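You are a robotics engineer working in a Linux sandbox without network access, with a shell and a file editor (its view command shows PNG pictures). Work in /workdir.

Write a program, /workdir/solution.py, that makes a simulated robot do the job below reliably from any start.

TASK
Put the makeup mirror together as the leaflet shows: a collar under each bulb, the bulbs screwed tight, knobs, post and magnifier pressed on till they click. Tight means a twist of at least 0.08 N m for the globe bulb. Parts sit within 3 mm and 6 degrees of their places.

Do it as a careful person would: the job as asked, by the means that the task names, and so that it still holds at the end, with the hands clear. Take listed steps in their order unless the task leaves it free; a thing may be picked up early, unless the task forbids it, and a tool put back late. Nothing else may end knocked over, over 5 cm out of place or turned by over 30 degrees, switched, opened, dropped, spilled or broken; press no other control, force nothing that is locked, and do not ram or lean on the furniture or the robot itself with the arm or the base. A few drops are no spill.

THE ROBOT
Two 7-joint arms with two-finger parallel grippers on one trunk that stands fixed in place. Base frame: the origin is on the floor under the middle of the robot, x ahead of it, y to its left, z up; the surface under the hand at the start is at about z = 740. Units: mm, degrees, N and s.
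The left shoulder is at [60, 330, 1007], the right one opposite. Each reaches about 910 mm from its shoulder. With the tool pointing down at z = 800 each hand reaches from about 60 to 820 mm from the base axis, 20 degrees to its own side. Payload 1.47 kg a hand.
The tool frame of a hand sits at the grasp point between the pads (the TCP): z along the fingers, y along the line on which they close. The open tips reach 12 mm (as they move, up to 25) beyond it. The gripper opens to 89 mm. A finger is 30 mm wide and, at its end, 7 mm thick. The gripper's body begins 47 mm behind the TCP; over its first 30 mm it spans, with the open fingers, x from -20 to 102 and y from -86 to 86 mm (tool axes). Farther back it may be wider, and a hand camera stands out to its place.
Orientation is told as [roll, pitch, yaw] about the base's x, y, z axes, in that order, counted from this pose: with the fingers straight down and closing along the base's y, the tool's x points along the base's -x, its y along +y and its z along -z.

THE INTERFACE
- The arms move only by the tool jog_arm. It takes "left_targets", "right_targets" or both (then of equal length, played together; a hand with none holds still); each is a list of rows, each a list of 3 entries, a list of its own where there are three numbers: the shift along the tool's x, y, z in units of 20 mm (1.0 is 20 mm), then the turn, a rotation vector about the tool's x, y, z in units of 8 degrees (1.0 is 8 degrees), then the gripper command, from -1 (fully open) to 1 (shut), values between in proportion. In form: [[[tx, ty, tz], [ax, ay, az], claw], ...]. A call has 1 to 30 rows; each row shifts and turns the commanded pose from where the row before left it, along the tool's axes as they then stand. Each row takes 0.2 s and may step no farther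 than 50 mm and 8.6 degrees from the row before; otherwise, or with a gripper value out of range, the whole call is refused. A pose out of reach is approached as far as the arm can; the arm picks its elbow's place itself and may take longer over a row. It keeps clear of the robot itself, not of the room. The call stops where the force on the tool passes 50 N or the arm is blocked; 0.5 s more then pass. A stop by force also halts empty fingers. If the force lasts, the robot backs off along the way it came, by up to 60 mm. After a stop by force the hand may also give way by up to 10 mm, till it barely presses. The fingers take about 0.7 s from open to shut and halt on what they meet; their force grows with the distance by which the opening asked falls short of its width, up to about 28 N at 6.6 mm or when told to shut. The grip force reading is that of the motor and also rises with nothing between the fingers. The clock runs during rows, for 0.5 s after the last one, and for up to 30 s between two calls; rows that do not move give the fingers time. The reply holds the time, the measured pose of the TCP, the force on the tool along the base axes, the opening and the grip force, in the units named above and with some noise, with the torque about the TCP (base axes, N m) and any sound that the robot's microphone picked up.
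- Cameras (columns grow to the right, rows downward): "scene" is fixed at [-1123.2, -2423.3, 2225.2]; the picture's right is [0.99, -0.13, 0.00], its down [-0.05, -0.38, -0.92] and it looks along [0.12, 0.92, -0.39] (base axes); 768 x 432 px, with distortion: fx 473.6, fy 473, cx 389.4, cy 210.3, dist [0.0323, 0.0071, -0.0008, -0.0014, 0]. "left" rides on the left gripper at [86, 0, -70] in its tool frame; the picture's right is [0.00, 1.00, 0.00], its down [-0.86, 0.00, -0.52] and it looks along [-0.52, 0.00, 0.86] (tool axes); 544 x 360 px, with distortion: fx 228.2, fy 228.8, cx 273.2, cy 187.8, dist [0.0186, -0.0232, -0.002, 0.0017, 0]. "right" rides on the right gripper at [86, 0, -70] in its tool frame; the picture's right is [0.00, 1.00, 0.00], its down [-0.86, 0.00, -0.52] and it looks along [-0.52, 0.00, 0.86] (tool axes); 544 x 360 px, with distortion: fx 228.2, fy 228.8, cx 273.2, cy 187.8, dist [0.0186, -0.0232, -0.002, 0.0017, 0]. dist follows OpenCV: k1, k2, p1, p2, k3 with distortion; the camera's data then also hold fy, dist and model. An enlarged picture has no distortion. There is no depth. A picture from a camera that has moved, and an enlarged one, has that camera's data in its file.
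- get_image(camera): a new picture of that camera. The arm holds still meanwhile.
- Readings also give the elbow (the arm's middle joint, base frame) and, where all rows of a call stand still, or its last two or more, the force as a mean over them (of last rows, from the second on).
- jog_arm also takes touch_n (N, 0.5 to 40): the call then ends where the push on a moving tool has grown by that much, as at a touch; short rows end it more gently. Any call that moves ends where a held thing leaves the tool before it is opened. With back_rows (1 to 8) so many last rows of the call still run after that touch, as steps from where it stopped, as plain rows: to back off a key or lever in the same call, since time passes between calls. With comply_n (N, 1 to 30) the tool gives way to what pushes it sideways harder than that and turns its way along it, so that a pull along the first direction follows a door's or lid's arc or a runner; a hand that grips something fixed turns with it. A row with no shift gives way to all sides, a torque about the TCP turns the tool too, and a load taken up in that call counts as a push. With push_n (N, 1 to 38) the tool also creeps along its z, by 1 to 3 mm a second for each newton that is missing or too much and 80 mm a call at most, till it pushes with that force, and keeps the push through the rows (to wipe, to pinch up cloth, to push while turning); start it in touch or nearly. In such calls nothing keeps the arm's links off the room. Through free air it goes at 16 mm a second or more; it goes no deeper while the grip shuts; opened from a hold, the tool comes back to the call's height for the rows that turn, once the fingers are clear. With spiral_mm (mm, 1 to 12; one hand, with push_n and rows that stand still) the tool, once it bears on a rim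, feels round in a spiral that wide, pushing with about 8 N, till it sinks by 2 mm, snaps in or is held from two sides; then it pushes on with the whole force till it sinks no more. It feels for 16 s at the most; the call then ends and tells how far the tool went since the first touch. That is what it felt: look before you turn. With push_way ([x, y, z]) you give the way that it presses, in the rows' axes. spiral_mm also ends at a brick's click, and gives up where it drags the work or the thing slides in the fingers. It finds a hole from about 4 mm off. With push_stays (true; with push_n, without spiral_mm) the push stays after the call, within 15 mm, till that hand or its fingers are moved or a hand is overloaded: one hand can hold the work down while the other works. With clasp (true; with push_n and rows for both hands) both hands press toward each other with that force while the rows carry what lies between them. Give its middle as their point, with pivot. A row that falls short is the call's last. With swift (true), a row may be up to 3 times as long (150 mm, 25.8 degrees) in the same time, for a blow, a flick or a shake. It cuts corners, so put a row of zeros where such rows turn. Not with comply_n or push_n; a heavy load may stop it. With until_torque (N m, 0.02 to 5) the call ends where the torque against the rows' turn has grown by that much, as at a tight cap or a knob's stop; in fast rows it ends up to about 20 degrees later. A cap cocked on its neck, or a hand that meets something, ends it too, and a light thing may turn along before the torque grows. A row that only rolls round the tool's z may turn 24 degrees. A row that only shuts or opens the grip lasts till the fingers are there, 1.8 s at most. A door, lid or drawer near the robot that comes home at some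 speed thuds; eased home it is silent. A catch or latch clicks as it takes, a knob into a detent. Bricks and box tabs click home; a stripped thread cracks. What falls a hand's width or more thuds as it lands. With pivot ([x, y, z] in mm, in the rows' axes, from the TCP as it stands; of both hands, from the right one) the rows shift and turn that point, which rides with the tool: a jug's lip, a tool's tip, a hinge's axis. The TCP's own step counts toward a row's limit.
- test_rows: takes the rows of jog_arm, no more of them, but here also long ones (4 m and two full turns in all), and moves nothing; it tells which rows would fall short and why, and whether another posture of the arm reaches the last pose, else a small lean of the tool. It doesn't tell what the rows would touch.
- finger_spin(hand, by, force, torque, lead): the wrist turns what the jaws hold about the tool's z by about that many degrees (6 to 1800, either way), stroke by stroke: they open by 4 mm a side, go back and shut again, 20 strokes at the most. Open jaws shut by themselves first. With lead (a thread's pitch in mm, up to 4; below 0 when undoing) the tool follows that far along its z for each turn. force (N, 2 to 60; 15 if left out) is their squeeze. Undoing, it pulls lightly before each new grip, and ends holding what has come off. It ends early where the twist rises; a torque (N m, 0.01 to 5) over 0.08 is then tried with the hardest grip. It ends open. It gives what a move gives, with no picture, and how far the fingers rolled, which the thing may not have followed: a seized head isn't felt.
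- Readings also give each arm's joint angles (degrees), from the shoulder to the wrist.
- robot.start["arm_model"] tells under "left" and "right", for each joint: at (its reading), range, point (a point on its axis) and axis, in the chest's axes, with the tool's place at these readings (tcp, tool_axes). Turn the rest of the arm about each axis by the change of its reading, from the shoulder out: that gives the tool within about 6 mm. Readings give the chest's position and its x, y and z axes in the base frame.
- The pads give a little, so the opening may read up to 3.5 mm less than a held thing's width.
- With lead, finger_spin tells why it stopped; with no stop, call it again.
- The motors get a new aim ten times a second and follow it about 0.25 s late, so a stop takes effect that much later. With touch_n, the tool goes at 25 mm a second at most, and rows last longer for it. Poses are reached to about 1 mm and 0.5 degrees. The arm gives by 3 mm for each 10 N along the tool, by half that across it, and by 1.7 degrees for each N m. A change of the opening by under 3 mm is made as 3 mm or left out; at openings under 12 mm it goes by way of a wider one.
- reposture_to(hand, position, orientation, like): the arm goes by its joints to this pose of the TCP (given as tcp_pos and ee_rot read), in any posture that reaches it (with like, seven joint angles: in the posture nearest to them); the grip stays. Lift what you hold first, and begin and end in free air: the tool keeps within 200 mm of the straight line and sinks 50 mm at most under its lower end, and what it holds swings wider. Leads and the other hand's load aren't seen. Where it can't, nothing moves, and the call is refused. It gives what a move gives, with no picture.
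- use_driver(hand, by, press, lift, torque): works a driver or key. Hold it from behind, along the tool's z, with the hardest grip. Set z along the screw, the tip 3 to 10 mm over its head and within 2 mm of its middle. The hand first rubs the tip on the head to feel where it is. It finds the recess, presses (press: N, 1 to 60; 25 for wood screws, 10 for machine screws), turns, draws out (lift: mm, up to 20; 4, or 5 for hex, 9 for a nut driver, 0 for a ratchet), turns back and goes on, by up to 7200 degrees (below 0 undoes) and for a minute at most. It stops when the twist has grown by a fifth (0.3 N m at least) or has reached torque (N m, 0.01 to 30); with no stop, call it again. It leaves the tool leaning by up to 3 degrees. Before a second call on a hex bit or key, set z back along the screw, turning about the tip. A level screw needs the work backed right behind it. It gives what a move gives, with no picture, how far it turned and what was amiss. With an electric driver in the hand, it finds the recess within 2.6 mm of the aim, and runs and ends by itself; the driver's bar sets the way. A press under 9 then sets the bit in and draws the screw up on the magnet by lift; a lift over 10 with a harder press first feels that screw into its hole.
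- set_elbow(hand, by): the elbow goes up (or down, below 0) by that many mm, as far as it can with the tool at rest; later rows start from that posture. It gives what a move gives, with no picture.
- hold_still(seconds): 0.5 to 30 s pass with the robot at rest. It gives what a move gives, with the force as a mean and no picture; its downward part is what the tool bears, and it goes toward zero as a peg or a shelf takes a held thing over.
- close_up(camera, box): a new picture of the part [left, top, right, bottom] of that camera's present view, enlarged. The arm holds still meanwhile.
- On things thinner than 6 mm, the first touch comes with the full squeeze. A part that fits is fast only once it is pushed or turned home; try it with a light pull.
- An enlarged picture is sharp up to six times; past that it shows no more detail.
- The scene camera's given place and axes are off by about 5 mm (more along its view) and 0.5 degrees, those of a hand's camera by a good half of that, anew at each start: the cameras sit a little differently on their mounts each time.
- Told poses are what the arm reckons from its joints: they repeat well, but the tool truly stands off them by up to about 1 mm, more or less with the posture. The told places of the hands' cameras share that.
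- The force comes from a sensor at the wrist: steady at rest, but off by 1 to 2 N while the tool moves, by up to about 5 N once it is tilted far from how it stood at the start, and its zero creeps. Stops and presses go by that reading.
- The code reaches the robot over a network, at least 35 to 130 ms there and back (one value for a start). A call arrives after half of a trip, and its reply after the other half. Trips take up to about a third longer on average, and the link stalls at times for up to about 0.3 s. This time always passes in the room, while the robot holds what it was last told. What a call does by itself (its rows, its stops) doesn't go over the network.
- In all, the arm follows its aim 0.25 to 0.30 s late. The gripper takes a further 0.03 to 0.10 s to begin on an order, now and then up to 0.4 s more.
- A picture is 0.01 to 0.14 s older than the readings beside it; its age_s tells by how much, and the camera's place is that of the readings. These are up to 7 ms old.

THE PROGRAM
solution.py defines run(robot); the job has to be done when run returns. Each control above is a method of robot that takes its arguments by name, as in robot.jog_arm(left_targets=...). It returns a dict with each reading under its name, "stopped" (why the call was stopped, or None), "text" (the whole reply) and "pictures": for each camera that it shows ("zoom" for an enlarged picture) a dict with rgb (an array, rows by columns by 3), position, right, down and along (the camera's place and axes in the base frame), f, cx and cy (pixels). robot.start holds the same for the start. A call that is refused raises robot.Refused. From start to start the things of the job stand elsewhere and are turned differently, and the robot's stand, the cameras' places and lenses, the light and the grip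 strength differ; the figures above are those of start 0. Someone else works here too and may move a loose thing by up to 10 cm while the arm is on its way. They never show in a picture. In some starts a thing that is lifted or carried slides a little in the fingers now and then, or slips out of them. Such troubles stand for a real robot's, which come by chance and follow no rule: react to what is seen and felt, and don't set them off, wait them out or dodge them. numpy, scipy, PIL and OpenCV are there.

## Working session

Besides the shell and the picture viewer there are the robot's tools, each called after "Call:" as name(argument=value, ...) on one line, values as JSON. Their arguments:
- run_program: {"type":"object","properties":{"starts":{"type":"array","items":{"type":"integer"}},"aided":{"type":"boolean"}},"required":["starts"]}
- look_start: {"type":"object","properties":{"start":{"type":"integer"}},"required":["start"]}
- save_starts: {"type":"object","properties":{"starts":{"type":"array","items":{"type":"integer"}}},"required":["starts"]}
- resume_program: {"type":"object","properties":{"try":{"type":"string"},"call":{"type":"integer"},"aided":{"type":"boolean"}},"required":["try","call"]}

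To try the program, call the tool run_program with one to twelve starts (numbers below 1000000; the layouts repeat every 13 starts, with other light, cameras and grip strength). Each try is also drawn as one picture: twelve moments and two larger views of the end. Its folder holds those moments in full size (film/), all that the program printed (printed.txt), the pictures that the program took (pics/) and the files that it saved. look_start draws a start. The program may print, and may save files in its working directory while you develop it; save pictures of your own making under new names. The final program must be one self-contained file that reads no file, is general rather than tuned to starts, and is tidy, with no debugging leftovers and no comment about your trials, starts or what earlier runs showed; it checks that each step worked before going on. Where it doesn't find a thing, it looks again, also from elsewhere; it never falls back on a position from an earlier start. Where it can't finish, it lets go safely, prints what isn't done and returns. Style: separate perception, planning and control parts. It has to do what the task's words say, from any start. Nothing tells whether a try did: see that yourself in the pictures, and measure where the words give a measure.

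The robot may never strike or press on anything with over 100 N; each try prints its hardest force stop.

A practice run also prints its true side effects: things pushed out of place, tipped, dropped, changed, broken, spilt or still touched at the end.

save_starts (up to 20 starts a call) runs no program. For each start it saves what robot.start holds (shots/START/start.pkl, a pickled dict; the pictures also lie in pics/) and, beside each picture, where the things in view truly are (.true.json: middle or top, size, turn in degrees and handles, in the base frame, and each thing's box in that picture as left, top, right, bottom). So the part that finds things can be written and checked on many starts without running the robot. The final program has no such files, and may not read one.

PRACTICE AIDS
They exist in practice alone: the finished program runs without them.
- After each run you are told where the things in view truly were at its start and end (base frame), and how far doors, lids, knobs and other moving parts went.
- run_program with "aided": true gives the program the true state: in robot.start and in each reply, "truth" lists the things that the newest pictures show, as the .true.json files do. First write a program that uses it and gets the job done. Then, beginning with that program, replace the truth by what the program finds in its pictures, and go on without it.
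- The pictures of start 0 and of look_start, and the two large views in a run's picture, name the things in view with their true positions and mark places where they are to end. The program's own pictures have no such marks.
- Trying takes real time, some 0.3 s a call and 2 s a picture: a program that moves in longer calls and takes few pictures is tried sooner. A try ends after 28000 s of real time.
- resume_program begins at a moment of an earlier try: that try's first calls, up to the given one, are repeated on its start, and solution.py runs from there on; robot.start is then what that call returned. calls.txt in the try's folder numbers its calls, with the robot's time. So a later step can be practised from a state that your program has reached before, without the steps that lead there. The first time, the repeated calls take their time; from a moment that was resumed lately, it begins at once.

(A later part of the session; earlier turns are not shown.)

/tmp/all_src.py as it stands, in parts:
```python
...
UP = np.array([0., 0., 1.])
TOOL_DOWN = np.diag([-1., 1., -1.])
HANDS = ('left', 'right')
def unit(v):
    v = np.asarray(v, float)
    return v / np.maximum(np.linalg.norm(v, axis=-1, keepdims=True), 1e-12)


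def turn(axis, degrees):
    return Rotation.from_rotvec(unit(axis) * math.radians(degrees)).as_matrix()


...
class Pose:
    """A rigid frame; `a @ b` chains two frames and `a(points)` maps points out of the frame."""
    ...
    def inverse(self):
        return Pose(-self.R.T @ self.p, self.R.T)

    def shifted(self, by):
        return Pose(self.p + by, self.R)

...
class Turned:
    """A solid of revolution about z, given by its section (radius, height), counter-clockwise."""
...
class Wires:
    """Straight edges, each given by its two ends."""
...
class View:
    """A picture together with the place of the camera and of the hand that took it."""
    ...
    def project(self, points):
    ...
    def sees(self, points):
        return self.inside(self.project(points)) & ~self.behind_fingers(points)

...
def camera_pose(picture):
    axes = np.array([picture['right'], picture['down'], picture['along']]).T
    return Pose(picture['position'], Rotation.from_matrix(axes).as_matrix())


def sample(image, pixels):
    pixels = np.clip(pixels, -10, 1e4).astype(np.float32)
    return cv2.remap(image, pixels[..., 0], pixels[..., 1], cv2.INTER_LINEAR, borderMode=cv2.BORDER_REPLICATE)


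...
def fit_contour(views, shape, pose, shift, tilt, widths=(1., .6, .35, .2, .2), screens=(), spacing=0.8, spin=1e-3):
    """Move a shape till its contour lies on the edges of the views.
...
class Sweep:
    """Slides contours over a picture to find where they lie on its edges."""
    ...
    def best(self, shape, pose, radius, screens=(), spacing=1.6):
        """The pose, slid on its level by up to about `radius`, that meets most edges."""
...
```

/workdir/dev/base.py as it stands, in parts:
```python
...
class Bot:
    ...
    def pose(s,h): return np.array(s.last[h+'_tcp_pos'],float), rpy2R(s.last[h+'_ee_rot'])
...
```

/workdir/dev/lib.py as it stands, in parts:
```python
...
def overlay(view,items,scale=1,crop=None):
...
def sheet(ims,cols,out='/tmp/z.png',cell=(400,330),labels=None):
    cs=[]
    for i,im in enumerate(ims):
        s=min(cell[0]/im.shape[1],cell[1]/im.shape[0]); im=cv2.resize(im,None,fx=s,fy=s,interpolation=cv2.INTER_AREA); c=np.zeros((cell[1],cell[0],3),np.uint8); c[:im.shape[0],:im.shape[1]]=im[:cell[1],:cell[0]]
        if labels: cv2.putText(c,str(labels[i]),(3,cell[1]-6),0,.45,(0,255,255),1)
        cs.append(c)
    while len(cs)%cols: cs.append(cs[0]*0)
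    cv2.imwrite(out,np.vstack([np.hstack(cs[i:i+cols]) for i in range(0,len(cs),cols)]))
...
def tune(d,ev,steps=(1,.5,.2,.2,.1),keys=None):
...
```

View /tmp/z.png

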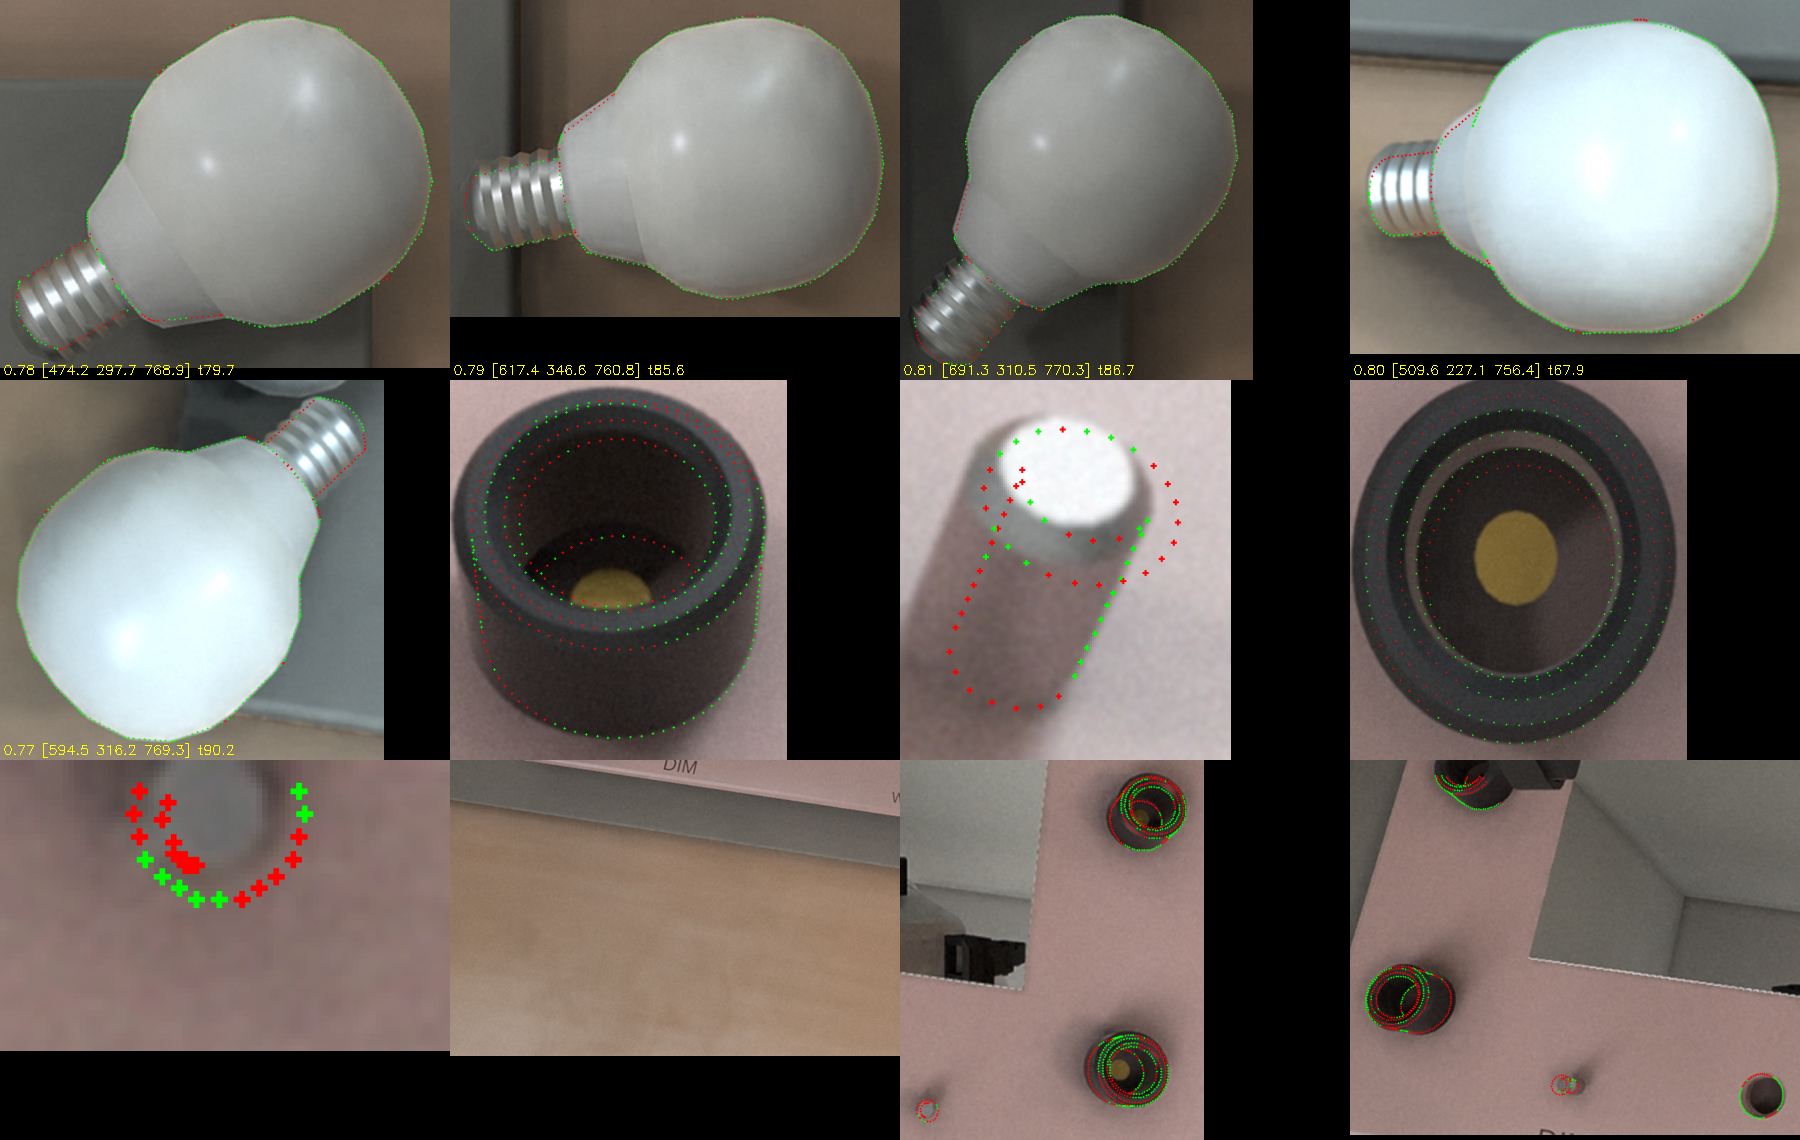

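```bash
cd /workdir; cat >> dev/lib.py <<'E'
STARTS=[26,27,28,29,30,31,33,34,35,36,37,38]
def data(s): return pickle.load(open(f'/workdir/runs/012_start{s}/data.pkl','rb'))
def told(D,h):
    st=D['start']; return Pose(st[h+'_tcp_pos'],Rotation.from_euler('xyz',st[h+'_ee_rot'],degrees=True).as_matrix()@TOOL_DOWN).inverse()@camera_pose(st['pictures'][h])
np.set_printoptions(precision=2,suppress=True,linewidth=200)
E
cat > /tmp/m2.py <<'E'
exec(open('/workdir/dev/lib.py').read())
def mk(d):
    y=44.45; r=[[(-12,y,d['zp']),(12,y,d['zp'])],[(d['xb'],y,d['zp']-4),(d['xb'],y,d['zp']-24)],[(d['xf'],y+3,d['zt']),(d['xf'],y+d['t']-1,d['zt'])],
      [(d['xf'],y+d['t'],d['zt']-2),(d['xf'],y+d['t'],d['zt']-14)],[(d['xf'],y+d['t2'],d['zt']-20),(d['xf'],y+d['t2'],d['zt']-26)]]
    r=np.array(r); w=Wires(np.vstack([r,r*[1,-1,1]])); w.is_hand=True; return w
sets=[]
for s in STARTS:
    D=data(s)
    for h in HANDS: m=told(D,h); sets.append([View(p,m,m,89) for p in D['fingers'][h]])
d=dict(zp=10.5,xb=-15,xf=15,zt=10.5,t=7,t2=8)
def init(vs,sh):
    sh2=np.mean([Sweep(v,v.tool.p).best(sh,v.tool,7,spacing=.8).pose.p for v in vs],0)
    return fit_contour(vs,sh,Pose(sh2,vs[0].tool.R),4,.4,widths=(2,1.5,1,.6,.3,.2),spin=.4)
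f0=[init(vs,mk(d)) for vs in sets]
def ev(d,fs):
    sh=mk(d); fs=[fit_contour(vs,sh,Pose(f.pose.p,vs[0].tool.R),4,.35,widths=(1,.5,.25,.15),spin=.4) for vs,f in zip(sets,fs or f0)]; return np.mean([f.score for f in fs]),fs
d,s,fs=tune(d,ev,(.8,.4,.2,.1),['xb','zt','t','t2']); print(d,s)
off=np.array([vs[0].tool.inverse()(f.pose.p) for vs,f in zip(sets,fs)]); print(off.mean(0),off.std(0)); print(np.round([f.score for f in fs],2))
rv=np.array([np.degrees(Rotation.from_matrix(vs[0].tool.R.T@f.pose.R).as_rotvec()) for vs,f in zip(sets,fs)]); print(rv.mean(0),rv.std(0))
sheet([overlay(v,[(mk(d),fs[i].pose)],2) for i in (0,7,16) for v in sets[i]],3,cell=(600,400))
E
time python3 /tmp/m2.py
```

```text
{'zp': 10.5, 'xb': -15.5, 'xf': 15, 'zt': 9.4, 't': 7, 't2': 8.2} 0.933295417230212
[0.72 0.13 0.79] [2.16 2.11 2.6 ]
[0.97 0.96 0.97 0.69 0.51 0.97 0.99 0.92 0.95 0.97 0.99 0.94 0.93 0.94 0.98 0.96 0.96 0.97 0.96 0.97 0.98 0.98 0.98 0.96]
[ 0.04  0.   -0.02] [0.15 0.05 0.12]
real	0m8.684s
user	0m8.245s
sys	0m0.401s
```

View /tmp/z.png

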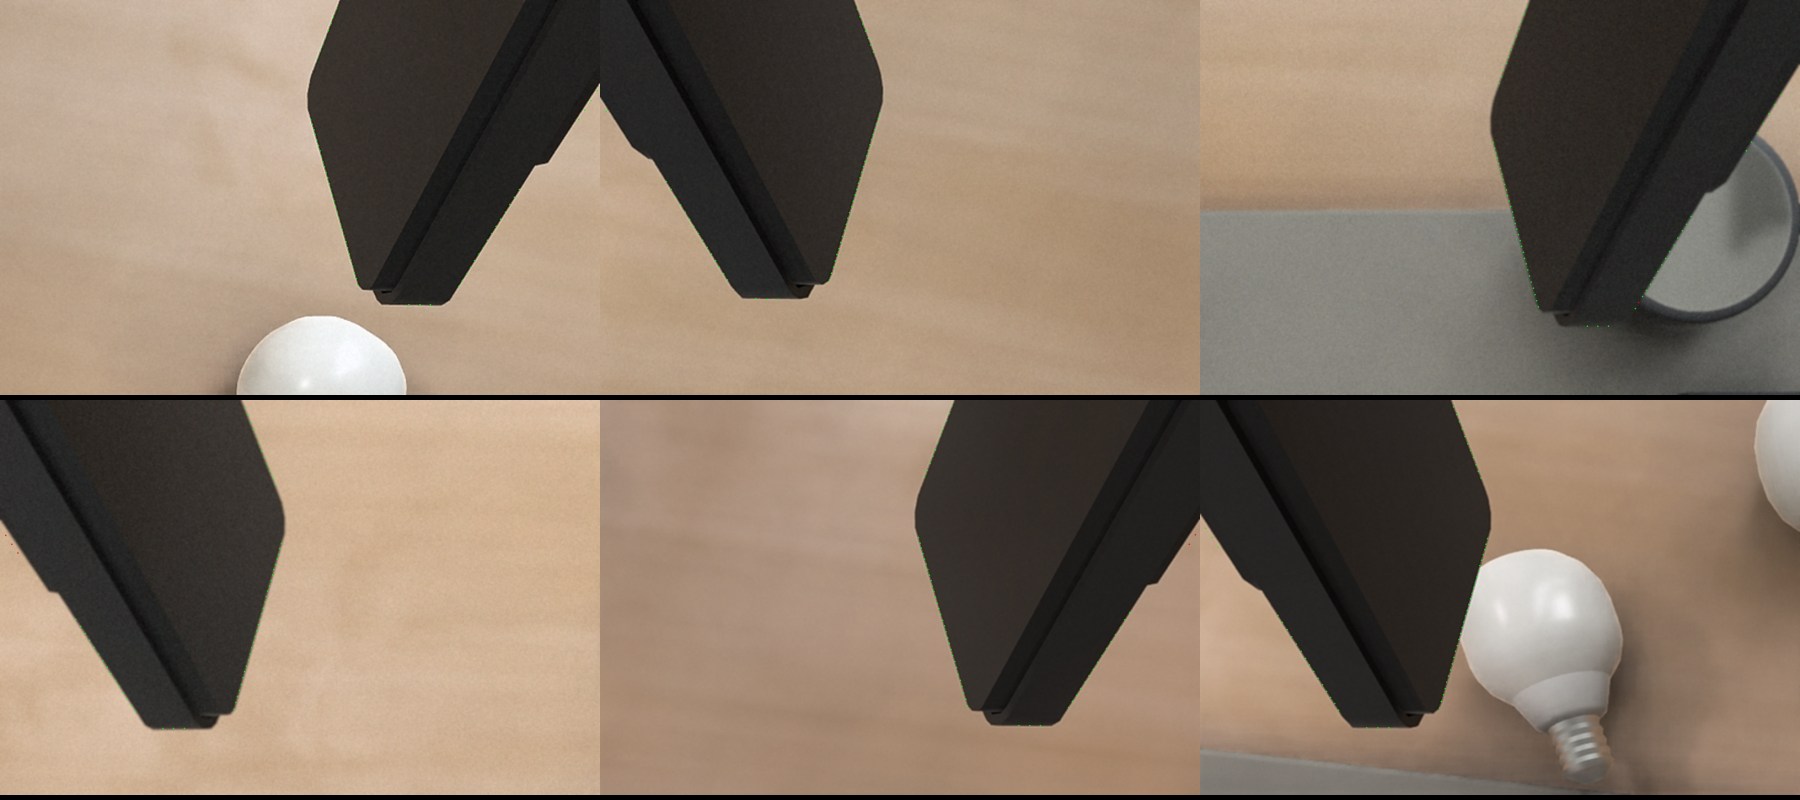

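```bash
cd /workdir; cat > /tmp/m2.py <<'E'
exec(open('/workdir/dev/lib.py').read())
def mk(bx=0,bz=0):
    y=44.45; r=np.array([[(-12,y,10.5),(12,y,10.5)],[(-15.5,y,6.5),(-15.5,y,-13.5)],[(15,y+3,9.4),(15,y+6,9.4)],[(15,y+7,7.4),(15,y+7,-4.6)]])+[bx,0,bz]
    w=Wires(np.vstack([r,r*[1,-1,1]])); w.is_hand=True; return w
def calib(vs,sh):
    sw=[Sweep(v,v.tool.p) for v in vs]; out=[]
    for dz in (-6,-3,0,3,6):
        st=vs[0].tool.shifted(dz*unit(vs[0].tool.p-vs[0].camera.p))
        p=np.mean([s.best(sh,st,9,spacing=.8).pose.p for s in sw],0)
        out.append(fit_contour(vs,sh,Pose(p,st.R),4,.35,widths=(2,1.5,1,.6,.3,.2,.15),spin=.35))
    f=max(out,key=lambda f:f.score); return f.pose.inverse()@vs[0].camera,f.score
mounts={}; Ds={}
for s in STARTS:
    D=Ds[s]=data(s)
    for h in HANDS:
        m=told(D,h); mounts[s,h],sc=calib([View(p,m,m,89) for p in D['fingers'][h]],mk())
        if sc<.9: print('low',s,h,sc)
pickle.dump({k:(m.p,m.R) for k,m in mounts.items()},open('/tmp/mounts.pkl','wb'))
def socket(d): return Turned([(d['ri'],d['b']),(d['ri']+1,0),(d['ro'],0),(d['ro'],d['H']-d['c']),(d['ro']-d['c'],d['H']),(d['ri']+d['ci'],d['H']),(d['ri'],d['H']-d['ci'])],smooth=(0,1))
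def shaft(d): return Turned([(0,0),(3,0),(3,d['Hs']-d['cs']),(3-d['cs'],d['Hs']),(0,d['Hs'])])
def feats(D):
    M=[t for t in D['truth'] if t['name']=='makeup mirror'][0]; P=Pose([*M['centre'][:2],775],turn(UP,M['yaw']))
    L=np.array([(sx*120.5,yy,0) for sx in (1,-1) for yy in (-81.5,0,81.5)]+[(62,-102,0),(-62,-102,0),(0,-97,0)])
    return P,L,M['tilt']
obs=[]
for s in STARTS:
    P,L,tilt=feats(Ds[s])
    if tilt: continue
    for h in HANDS:
        for j,c in enumerate(Ds[s]['calib'][h]):
            for p in c:
                v=View(p,told(Ds[s],h),mounts[s,h],89); uv=v.project(P(L+[0,0,7])); i=np.argmin(np.linalg.norm(uv-[272,180],axis=1))
                obs.append((s,h,j,i,v,P,L[i]))
print(len(obs),np.bincount([o[3] for o in obs]))
def run(sel,d,mk2,keys=None):
    sh=mk2(d); f0=[]
    for o in sel:
        v=o[4]; p=Pose(o[5](o[6])); f0.append(fit_contour([v],sh,Sweep(v,p.p).best(sh,p,4,spacing=.8).pose,[4,4,1],.05,widths=(1,.6,.3,.2)))
    def ev(d,fs):
        sh=mk2(d); fs=[fit_contour([o[4]],sh,Pose(o[5](o[6])*[0,0,1]+f.pose.p*[1,1,0]),[4,4,.7],.05,widths=(.6,.3,.15)) for o,f in zip(sel,fs or f0)]; return np.mean([f.score for f in fs]),fs
    d,s,fs=tune(d,ev,(.4,.2,.1),keys); print(d,s,np.mean([f.pose.p[2] for f in fs])); return d,fs
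ims=[]
sel=[o for o in obs if o[3]<6][::9]; d,fs=run(sel,dict(ri=7,ro=10.5,H=14,c=1,ci=1,b=1),socket,['ri','ro','H','c','ci']); ims+=[overlay(o[4],[(socket(d),f.pose)],2,25) for o,f in zip(sel[:4],fs)]
sel=[o for o in obs if o[3] in(6,7)][::4]; d,fs=run(sel,dict(Hs=10,cs=.8),shaft); ims+=[overlay(o[4],[(shaft(d),f.pose)],2,25) for o,f in zip(sel[:4],fs)]
sheet(ims,4,cell=(450,380))
E
time python3 /tmp/m2.py
```

```text
230 [39 39  0 38 37  0 39 38]
{'ri': 7.2, 'ro': 11.0, 'H': 14.1, 'c': 1, 'ci': 1.4, 'b': 1} 0.7101520180863646 775.0167997829268
{'Hs': 10.0, 'cs': 0.9} 0.7054383802704893 774.9700451058682
real	0m16.559s
user	0m13.662s
sys	0m3.100s
```

View /tmp/z.png

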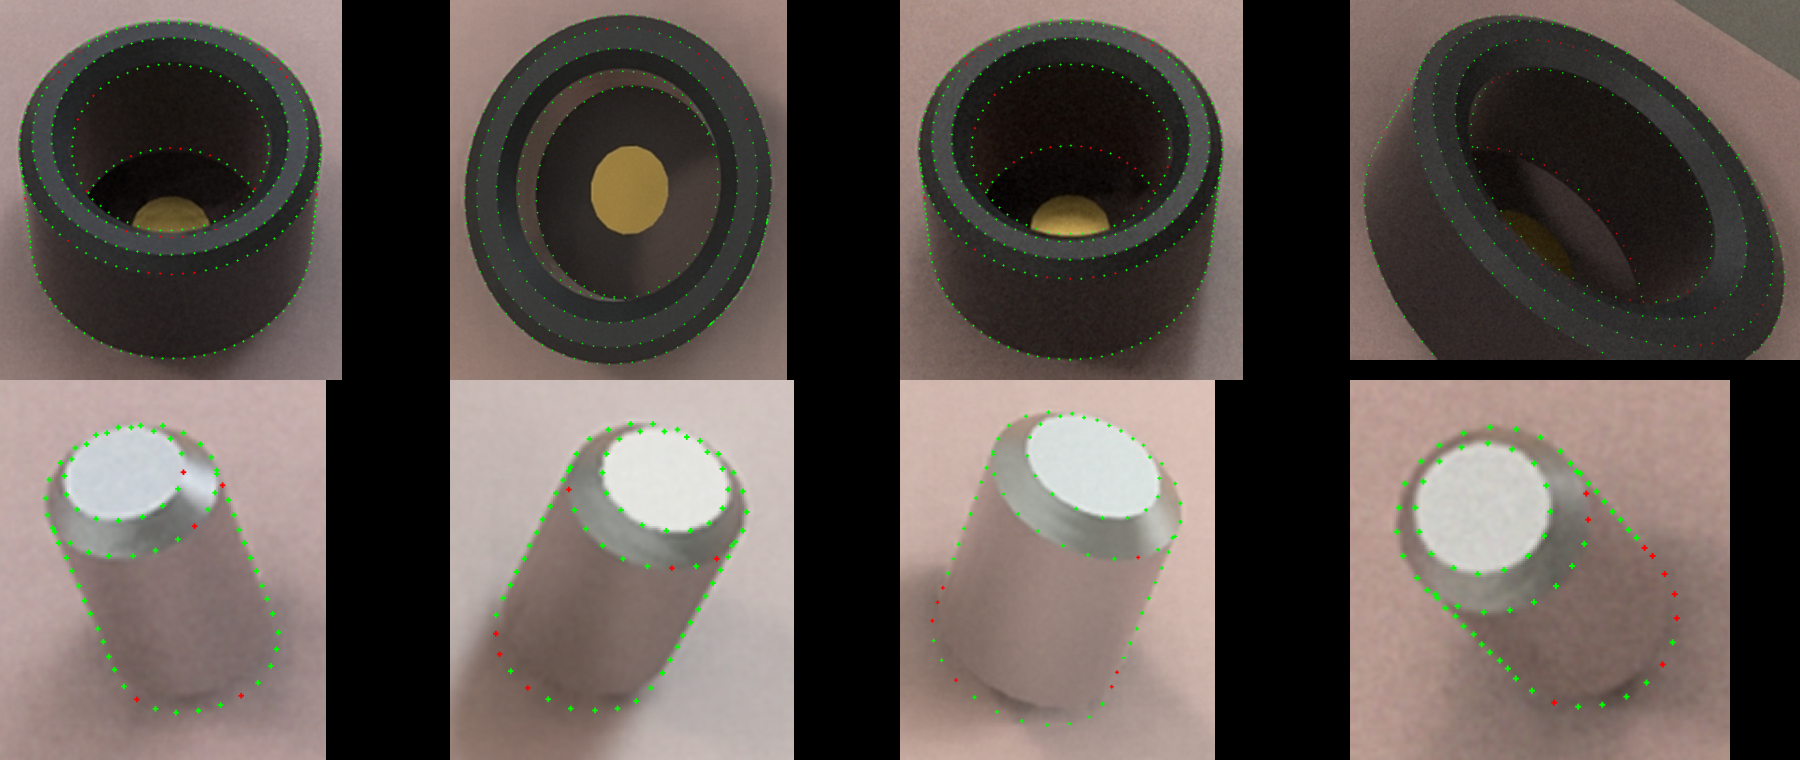

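```bash
cd /workdir; python3 - <<'E'
s=open('/tmp/m2.py').read()
s=s[:s.index('def run(sel')]+'''
S=socket(dict(ri=7.2,ro=11,H=14,c=1,ci=1.4,b=1)); T=shaft(dict(Hs=10,cs=.9))
rows=[]
for o in obs:
    v=o[4]; p=Pose(o[5](o[6])); sh=S if o[3]<6 else T
    f=max((fit_contour([v],sh,Sweep(v,p.p).best(sh,p.shifted([0,0,dz]),4,spacing=.8).pose,[4,4,4 if o[3]<6 else .5],.05,widths=(1,.6,.3,.2,.15,.15)) for dz in (-1.5,0,1.5)),key=lambda f:f.score)
    if f.score>.5 and f.share>.8: rows.append((o,f.pose.p))
print(len(rows))
# model: measured = P(L_i + dM_start) + R_tool b + R_tool (w x (p_tool - tip))
A=[];y=[]; st=sorted({o[0] for o,_ in rows}); sock=[r for r in rows if r[0][3]<6]
for o,p in sock:
    R=o[4].tool.R; a=np.zeros((3,6+3*len(st)+3)); a[:,:3]=R; q=o[4].tool.inverse()(p); a[:,3:6]=R@np.array([[0,q[2],-q[1]],[-q[2],0,q[0]],[q[1],-q[0],0]])*np.pi/180
    k=st.index(o[0]); a[:2,6+3*k:8+3*k]=np.eye(2); a[:,8+3*k]=np.cross(UP,o[5].R@o[6])*np.pi/180; a[2,-1]=1
    a[:,-3]=o[5].R[:,0]*np.sign(o[6][0]); a[:,-2]=o[5].R[:,1]*(o[6][1]<0)
    A.append(a); y.append(p-o[5](o[6]))
A=np.vstack(A); y=np.hstack(y); reg=np.zeros(A.shape[1]); reg[6:-3]=1.
x=np.linalg.solve(A.T@A+np.diag(reg+1e-6),A.T@y); r=(y-A@x).reshape(-1,3)
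print('bias',x[:3],'rot',x[3:6],'dsx,dy0,dz',x[-3:],'res',r.std(0),np.abs(r).max(0))
for key in [(s,h) for s in st[:4] for h in HANDS]: 
    rr=np.array([ri for (o,_),ri in zip(sock,r) if o[:2]==key]); print(key,rr.mean(0),rr.std(0))
for i in (0,1,3,4,6,7):
    L=[]
    for o,p in rows:
        if o[3]==i:
            k=st.index(o[0]); P=Pose(o[5].p+[*x[6+3*k:8+3*k],0],turn(UP,x[8+3*k])@o[5].R); L.append(P.inverse()(p-o[4].tool.R@x[:3]))
    print(i,np.mean(L,0),np.std(L,0))
'''
open('/tmp/m3.py','w').write(s)
E
time python3 /tmp/m3.py
```

```text
230 [39 39  0 38 37  0 39 38]
228
bias [-1.28  0.13 -0.41] rot [-0.01  0.09 -0.04] dsx,dy0,dz [-0.6  -0.67 -0.33] res [0.23 0.31 0.51] [0.76 0.91 1.83]
(26, 'left') [ 0.   -0.04  0.18] [0.22 0.1  0.2 ]
(26, 'right') [-0.02 -0.01  0.09] [0.2  0.24 0.12]
(28, 'left') [ 0.09 -0.25  0.73] [0.2  0.18 0.21]
(28, 'right') [-0.01  0.22  0.06] [0.08 0.15 0.15]
(29, 'left') [0.01 0.07 0.15] [0.25 0.27 0.28]
(29, 'right') [-0.03 -0.13 -0.33] [0.16 0.28 0.18]
(30, 'left') [-0.   -0.1  -0.05] [0.09 0.15 0.12]
(30, 'right') [ 0.05  0.08 -0.53] [0.2  0.09 0.14]
0 [119.91 -82.11  -0.46] [0.3  0.26 0.53]
1 [119.81   0.08  -0.38] [0.32 0.27 0.63]
3 [-119.83  -82.07   -0.24] [0.3  0.19 0.37]
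4 [-119.97    0.11   -0.08] [0.35 0.2  0.37]
6 [  61.86 -102.11   -1.1 ] [0.49 0.6  0.93]
7 [ -61.94 -101.88   -0.52] [0.77 0.5  1.13]
real	0m21.102s
user	0m19.055s
sys	0m2.280s
```

```bash
cd /workdir; cat > dev/src/14_things.py <<'E'
FINGER_EDGES = Wires([np.array(edge) * [1, side, 1] for side in (1, -1) for edge in (
    [(-10.7, 44.45, 10.9), (13.3, 44.45, 10.9)], [(-14.2, 44.45, 6.9), (-14.2, 44.45, -13.1)],
    [(16.3, 47.45, 9.8), (16.3, 50.45, 9.8)], [(16.3, 51.45, 7.8), (16.3, 51.45, -4.2)])])
FINGER_EDGES.is_hand = True

COLLAR = Turned([(12.7, 0), (17.2, 0), (18, 0.8), (18, 12.2), (17.2, 13), (12.7, 13), (11.2, 11.5), (11.2, 1.5)])
KNOB = Turned([(0, 0), (11.9, 0), (11.9, 15.1), (11.1, 15.9), (0, 15.9)])
POST = Turned([(0, 0), (5, 0), (6, 1), (6, 10), (9, 10), (9, 26), (4, 26), (4, 33), (3, 34), (0, 34)])
MAGNIFIER = Turned([(0, 0), (16, 0), (16, 9.8), (26, 9.8), (27, 10.8), (27, 19), (26, 20), (24.2, 20), (0, 20)],
                   smooth=(2, 3, 4, 5, 6))
BULB = Turned([(0, 0), (3.5, 0), (6, 2), (6, 15), (9.2, 16), (13.1, 24.8), (17.2, 28.8), (20, 35), (20, 46.6),
               (17, 53.7), (12, 58.4), (5.5, 60.8), (0, 61.3)], smooth=(1, 2, 4, 5, 6, 7, 8, 9, 10, 11))
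SOCKET = Turned([(7.2, 1), (8.2, 0), (11, 0), (11, 13), (10, 14), (8.6, 14), (7.2, 12.6)], smooth=(0, 1))
SHAFT = Turned([(0, 0), (3, 0), (3, 9.1), (2.1, 10), (0, 10)])

E
cat >> dev/lib.py <<'E'
def calib(vs):
    sh=FINGER_EDGES; sw=[Sweep(v,v.tool.p) for v in vs]; out=[]
    for dz in (-6,-3,0,3,6):
        st=vs[0].tool.shifted(dz*unit(vs[0].tool.p-vs[0].camera.p))
        p=np.mean([s.best(sh,st,9,spacing=.8).pose.p for s in sw],0)
        out.append(fit_contour(vs,sh,Pose(p,st.R),4,.35,widths=(2,1.5,1,.6,.3,.2,.15),spin=.35))
    f=max(out,key=lambda f:f.score); return f.pose.inverse()@vs[0].camera
def load(s):
    D=data(s); D['told']={h:told(D,h) for h in HANDS}; D['mount']={h:calib([View(p,D['told'][h],D['told'][h],89) for p in D['fingers'][h]]) for h in HANDS}
    D['V']=lambda p,h: View(p,D['told'][h],D['mount'][h],89)
    for v in D['views']: v['v']=D['V'](v['pic'],v['hand'])
    M=[t for t in D['truth'] if t['name']=='makeup mirror'][0]; D['M']=Pose([*M['centre'][:2],775],turn(UP,M['yaw']))
    return D
E
cat > /tmp/m1.py <<'E'
exec(open('/workdir/dev/lib.py').read())
ims=[]
xs,ys=np.meshgrid(np.arange(1000,200,-2.),np.arange(760,-800,-2.),indexing='ij'); G=np.dstack([xs,ys,xs*0+744])
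for s in STARTS:
    D=load(s); best=np.full(xs.shape,1e9); im=np.zeros((*xs.shape,3),np.uint8)
    for V_ in D['views']:
        v=V_['v']; ok=v.sees(G); d=np.linalg.norm(G-v.camera.p,axis=-1); ok&=d<best; im[ok]=sample(v.rgb,v.project(G))[ok]; best[ok]=d[ok]
    ims.append(im[::-1,::-1,::-1][::-1,::-1].copy())
sheet(ims,3,cell=(660,340),labels=STARTS)
E
time python3 /tmp/m1.py
```

```text
real	0m34.705s
user	0m32.329s
sys	0m2.777s
```

View /tmp/z.png

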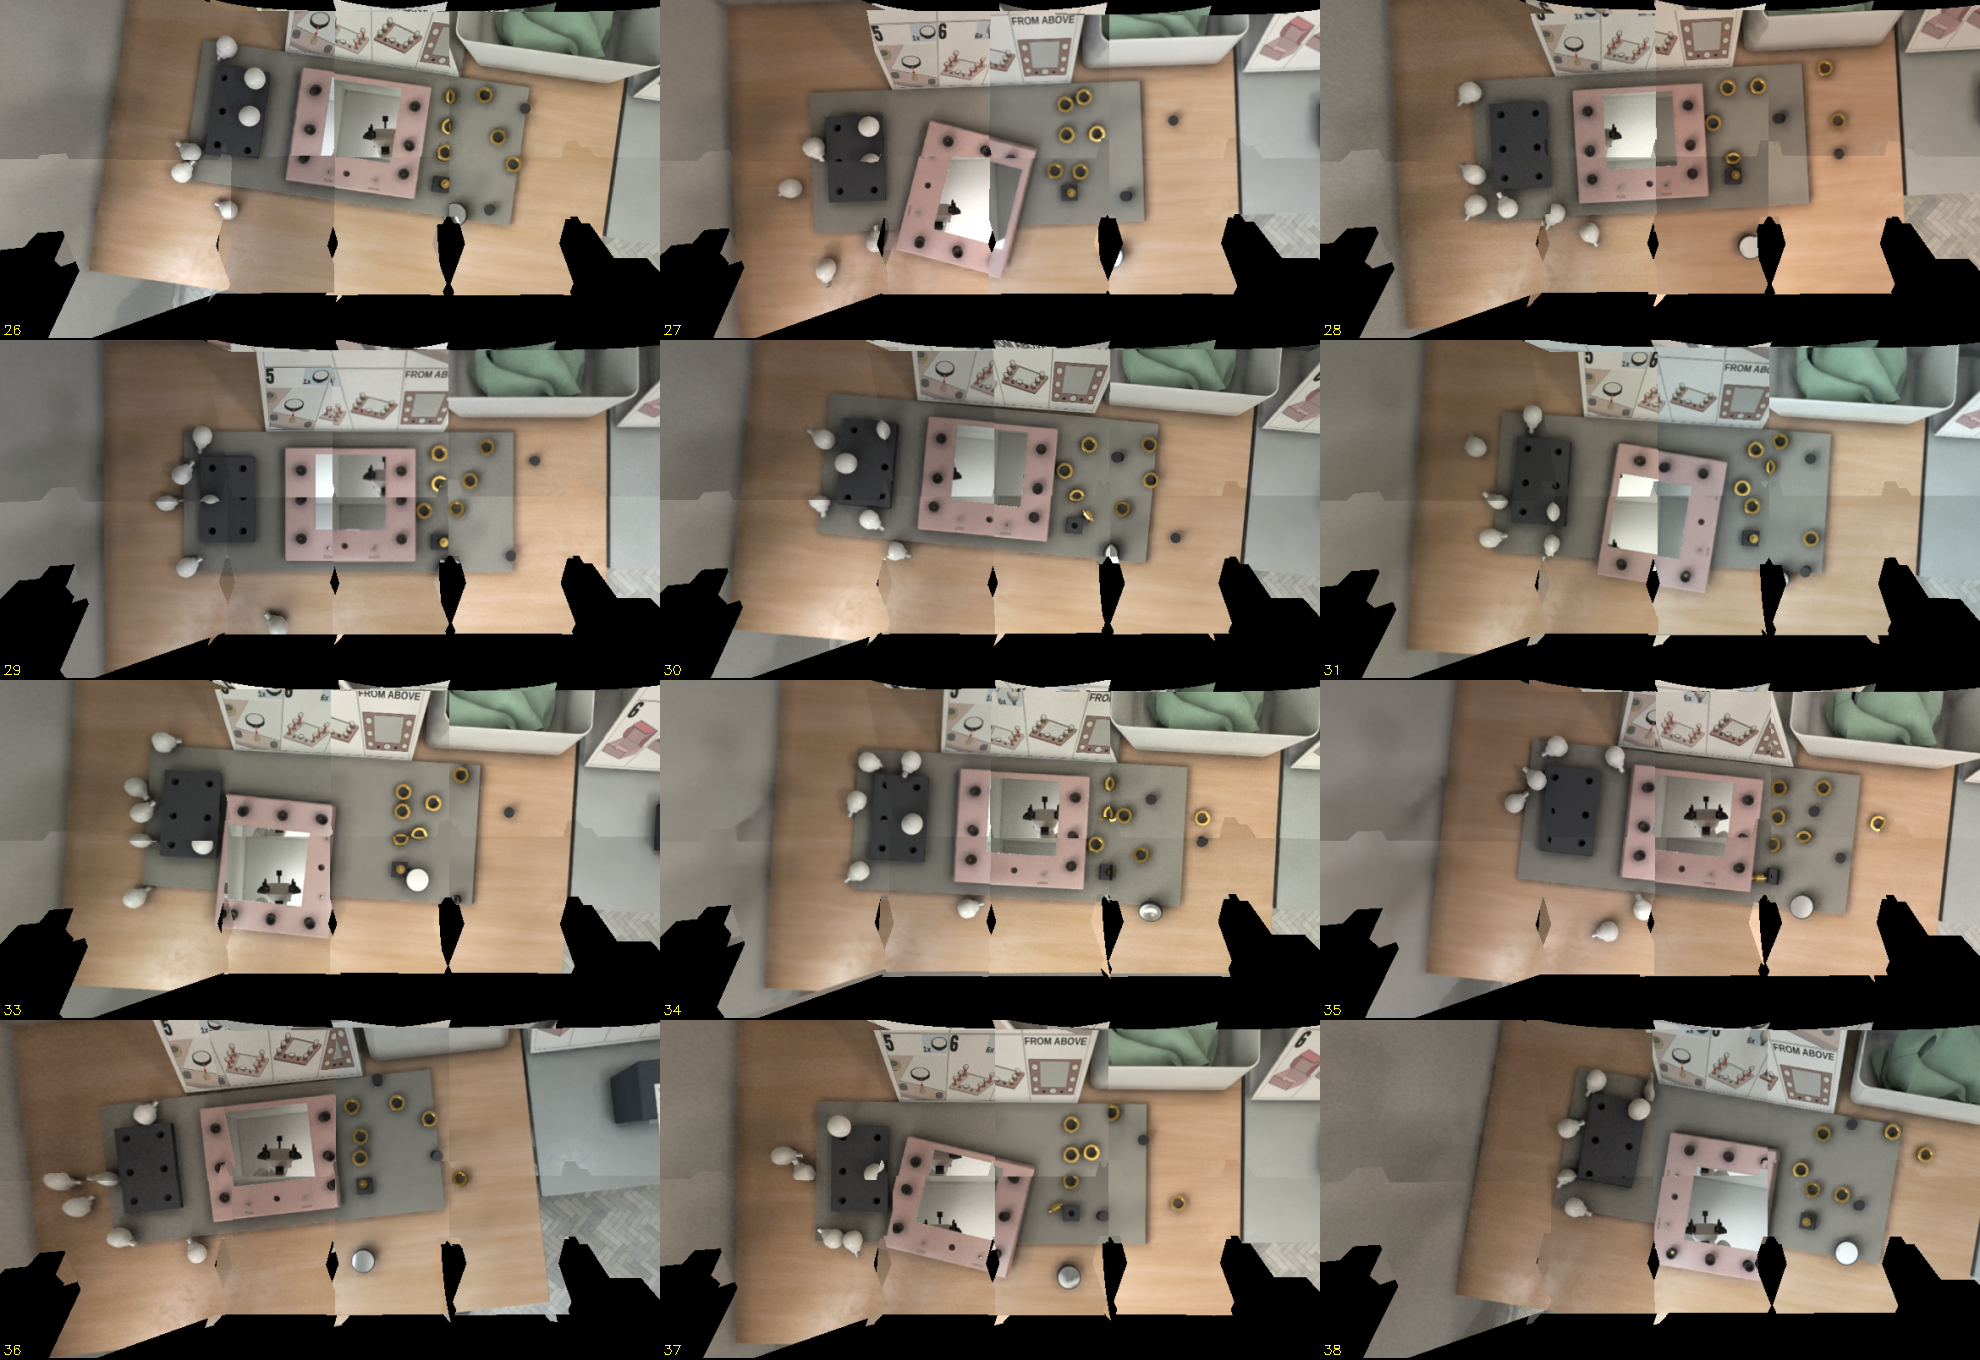

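```bash
cd /workdir; cat > /tmp/m1.py <<'E'
exec(open('/workdir/dev/lib.py').read())
import matplotlib; matplotlib.use('Agg'); import matplotlib.pyplot as plt
fig,axs=plt.subplots(4,6,figsize=(20,12)); axs=axs.ravel(); i=0
for s in STARTS:
    D=data(s)
    for h in HANDS:
        P=np.vstack([cv2.GaussianBlur(v['pic']['rgb'],(0,0),1).reshape(-1,3) for v in D['views'] if v['hand']==h])[::7].astype(float)+5
        P=P[P[:,1]>50]; a=np.log(P[:,0]/P[:,1]); b=np.log(P[:,1]/P[:,2])
        H,_,_=np.histogram2d(a,b,[100,130],[[-.3,.6],[-.3,1.2]]); axs[i].imshow(np.log1p(H.T),origin='lower',extent=[-.3,.6,-.3,1.2],aspect='auto'); axs[i].set_title(f'{s}{h}'); axs[i].grid(alpha=.3); i+=1
plt.tight_layout(); plt.savefig('/tmp/z.png',dpi=80)
E
python3 /tmp/m1.py 2>&1 | tail -3
```

```text
    import matplotlib; matplotlib.use('Agg'); import matplotlib.pyplot as plt
    ^^^^^^^^^^^^^^^^^
ModuleNotFoundError: No module named 'matplotlib'
```

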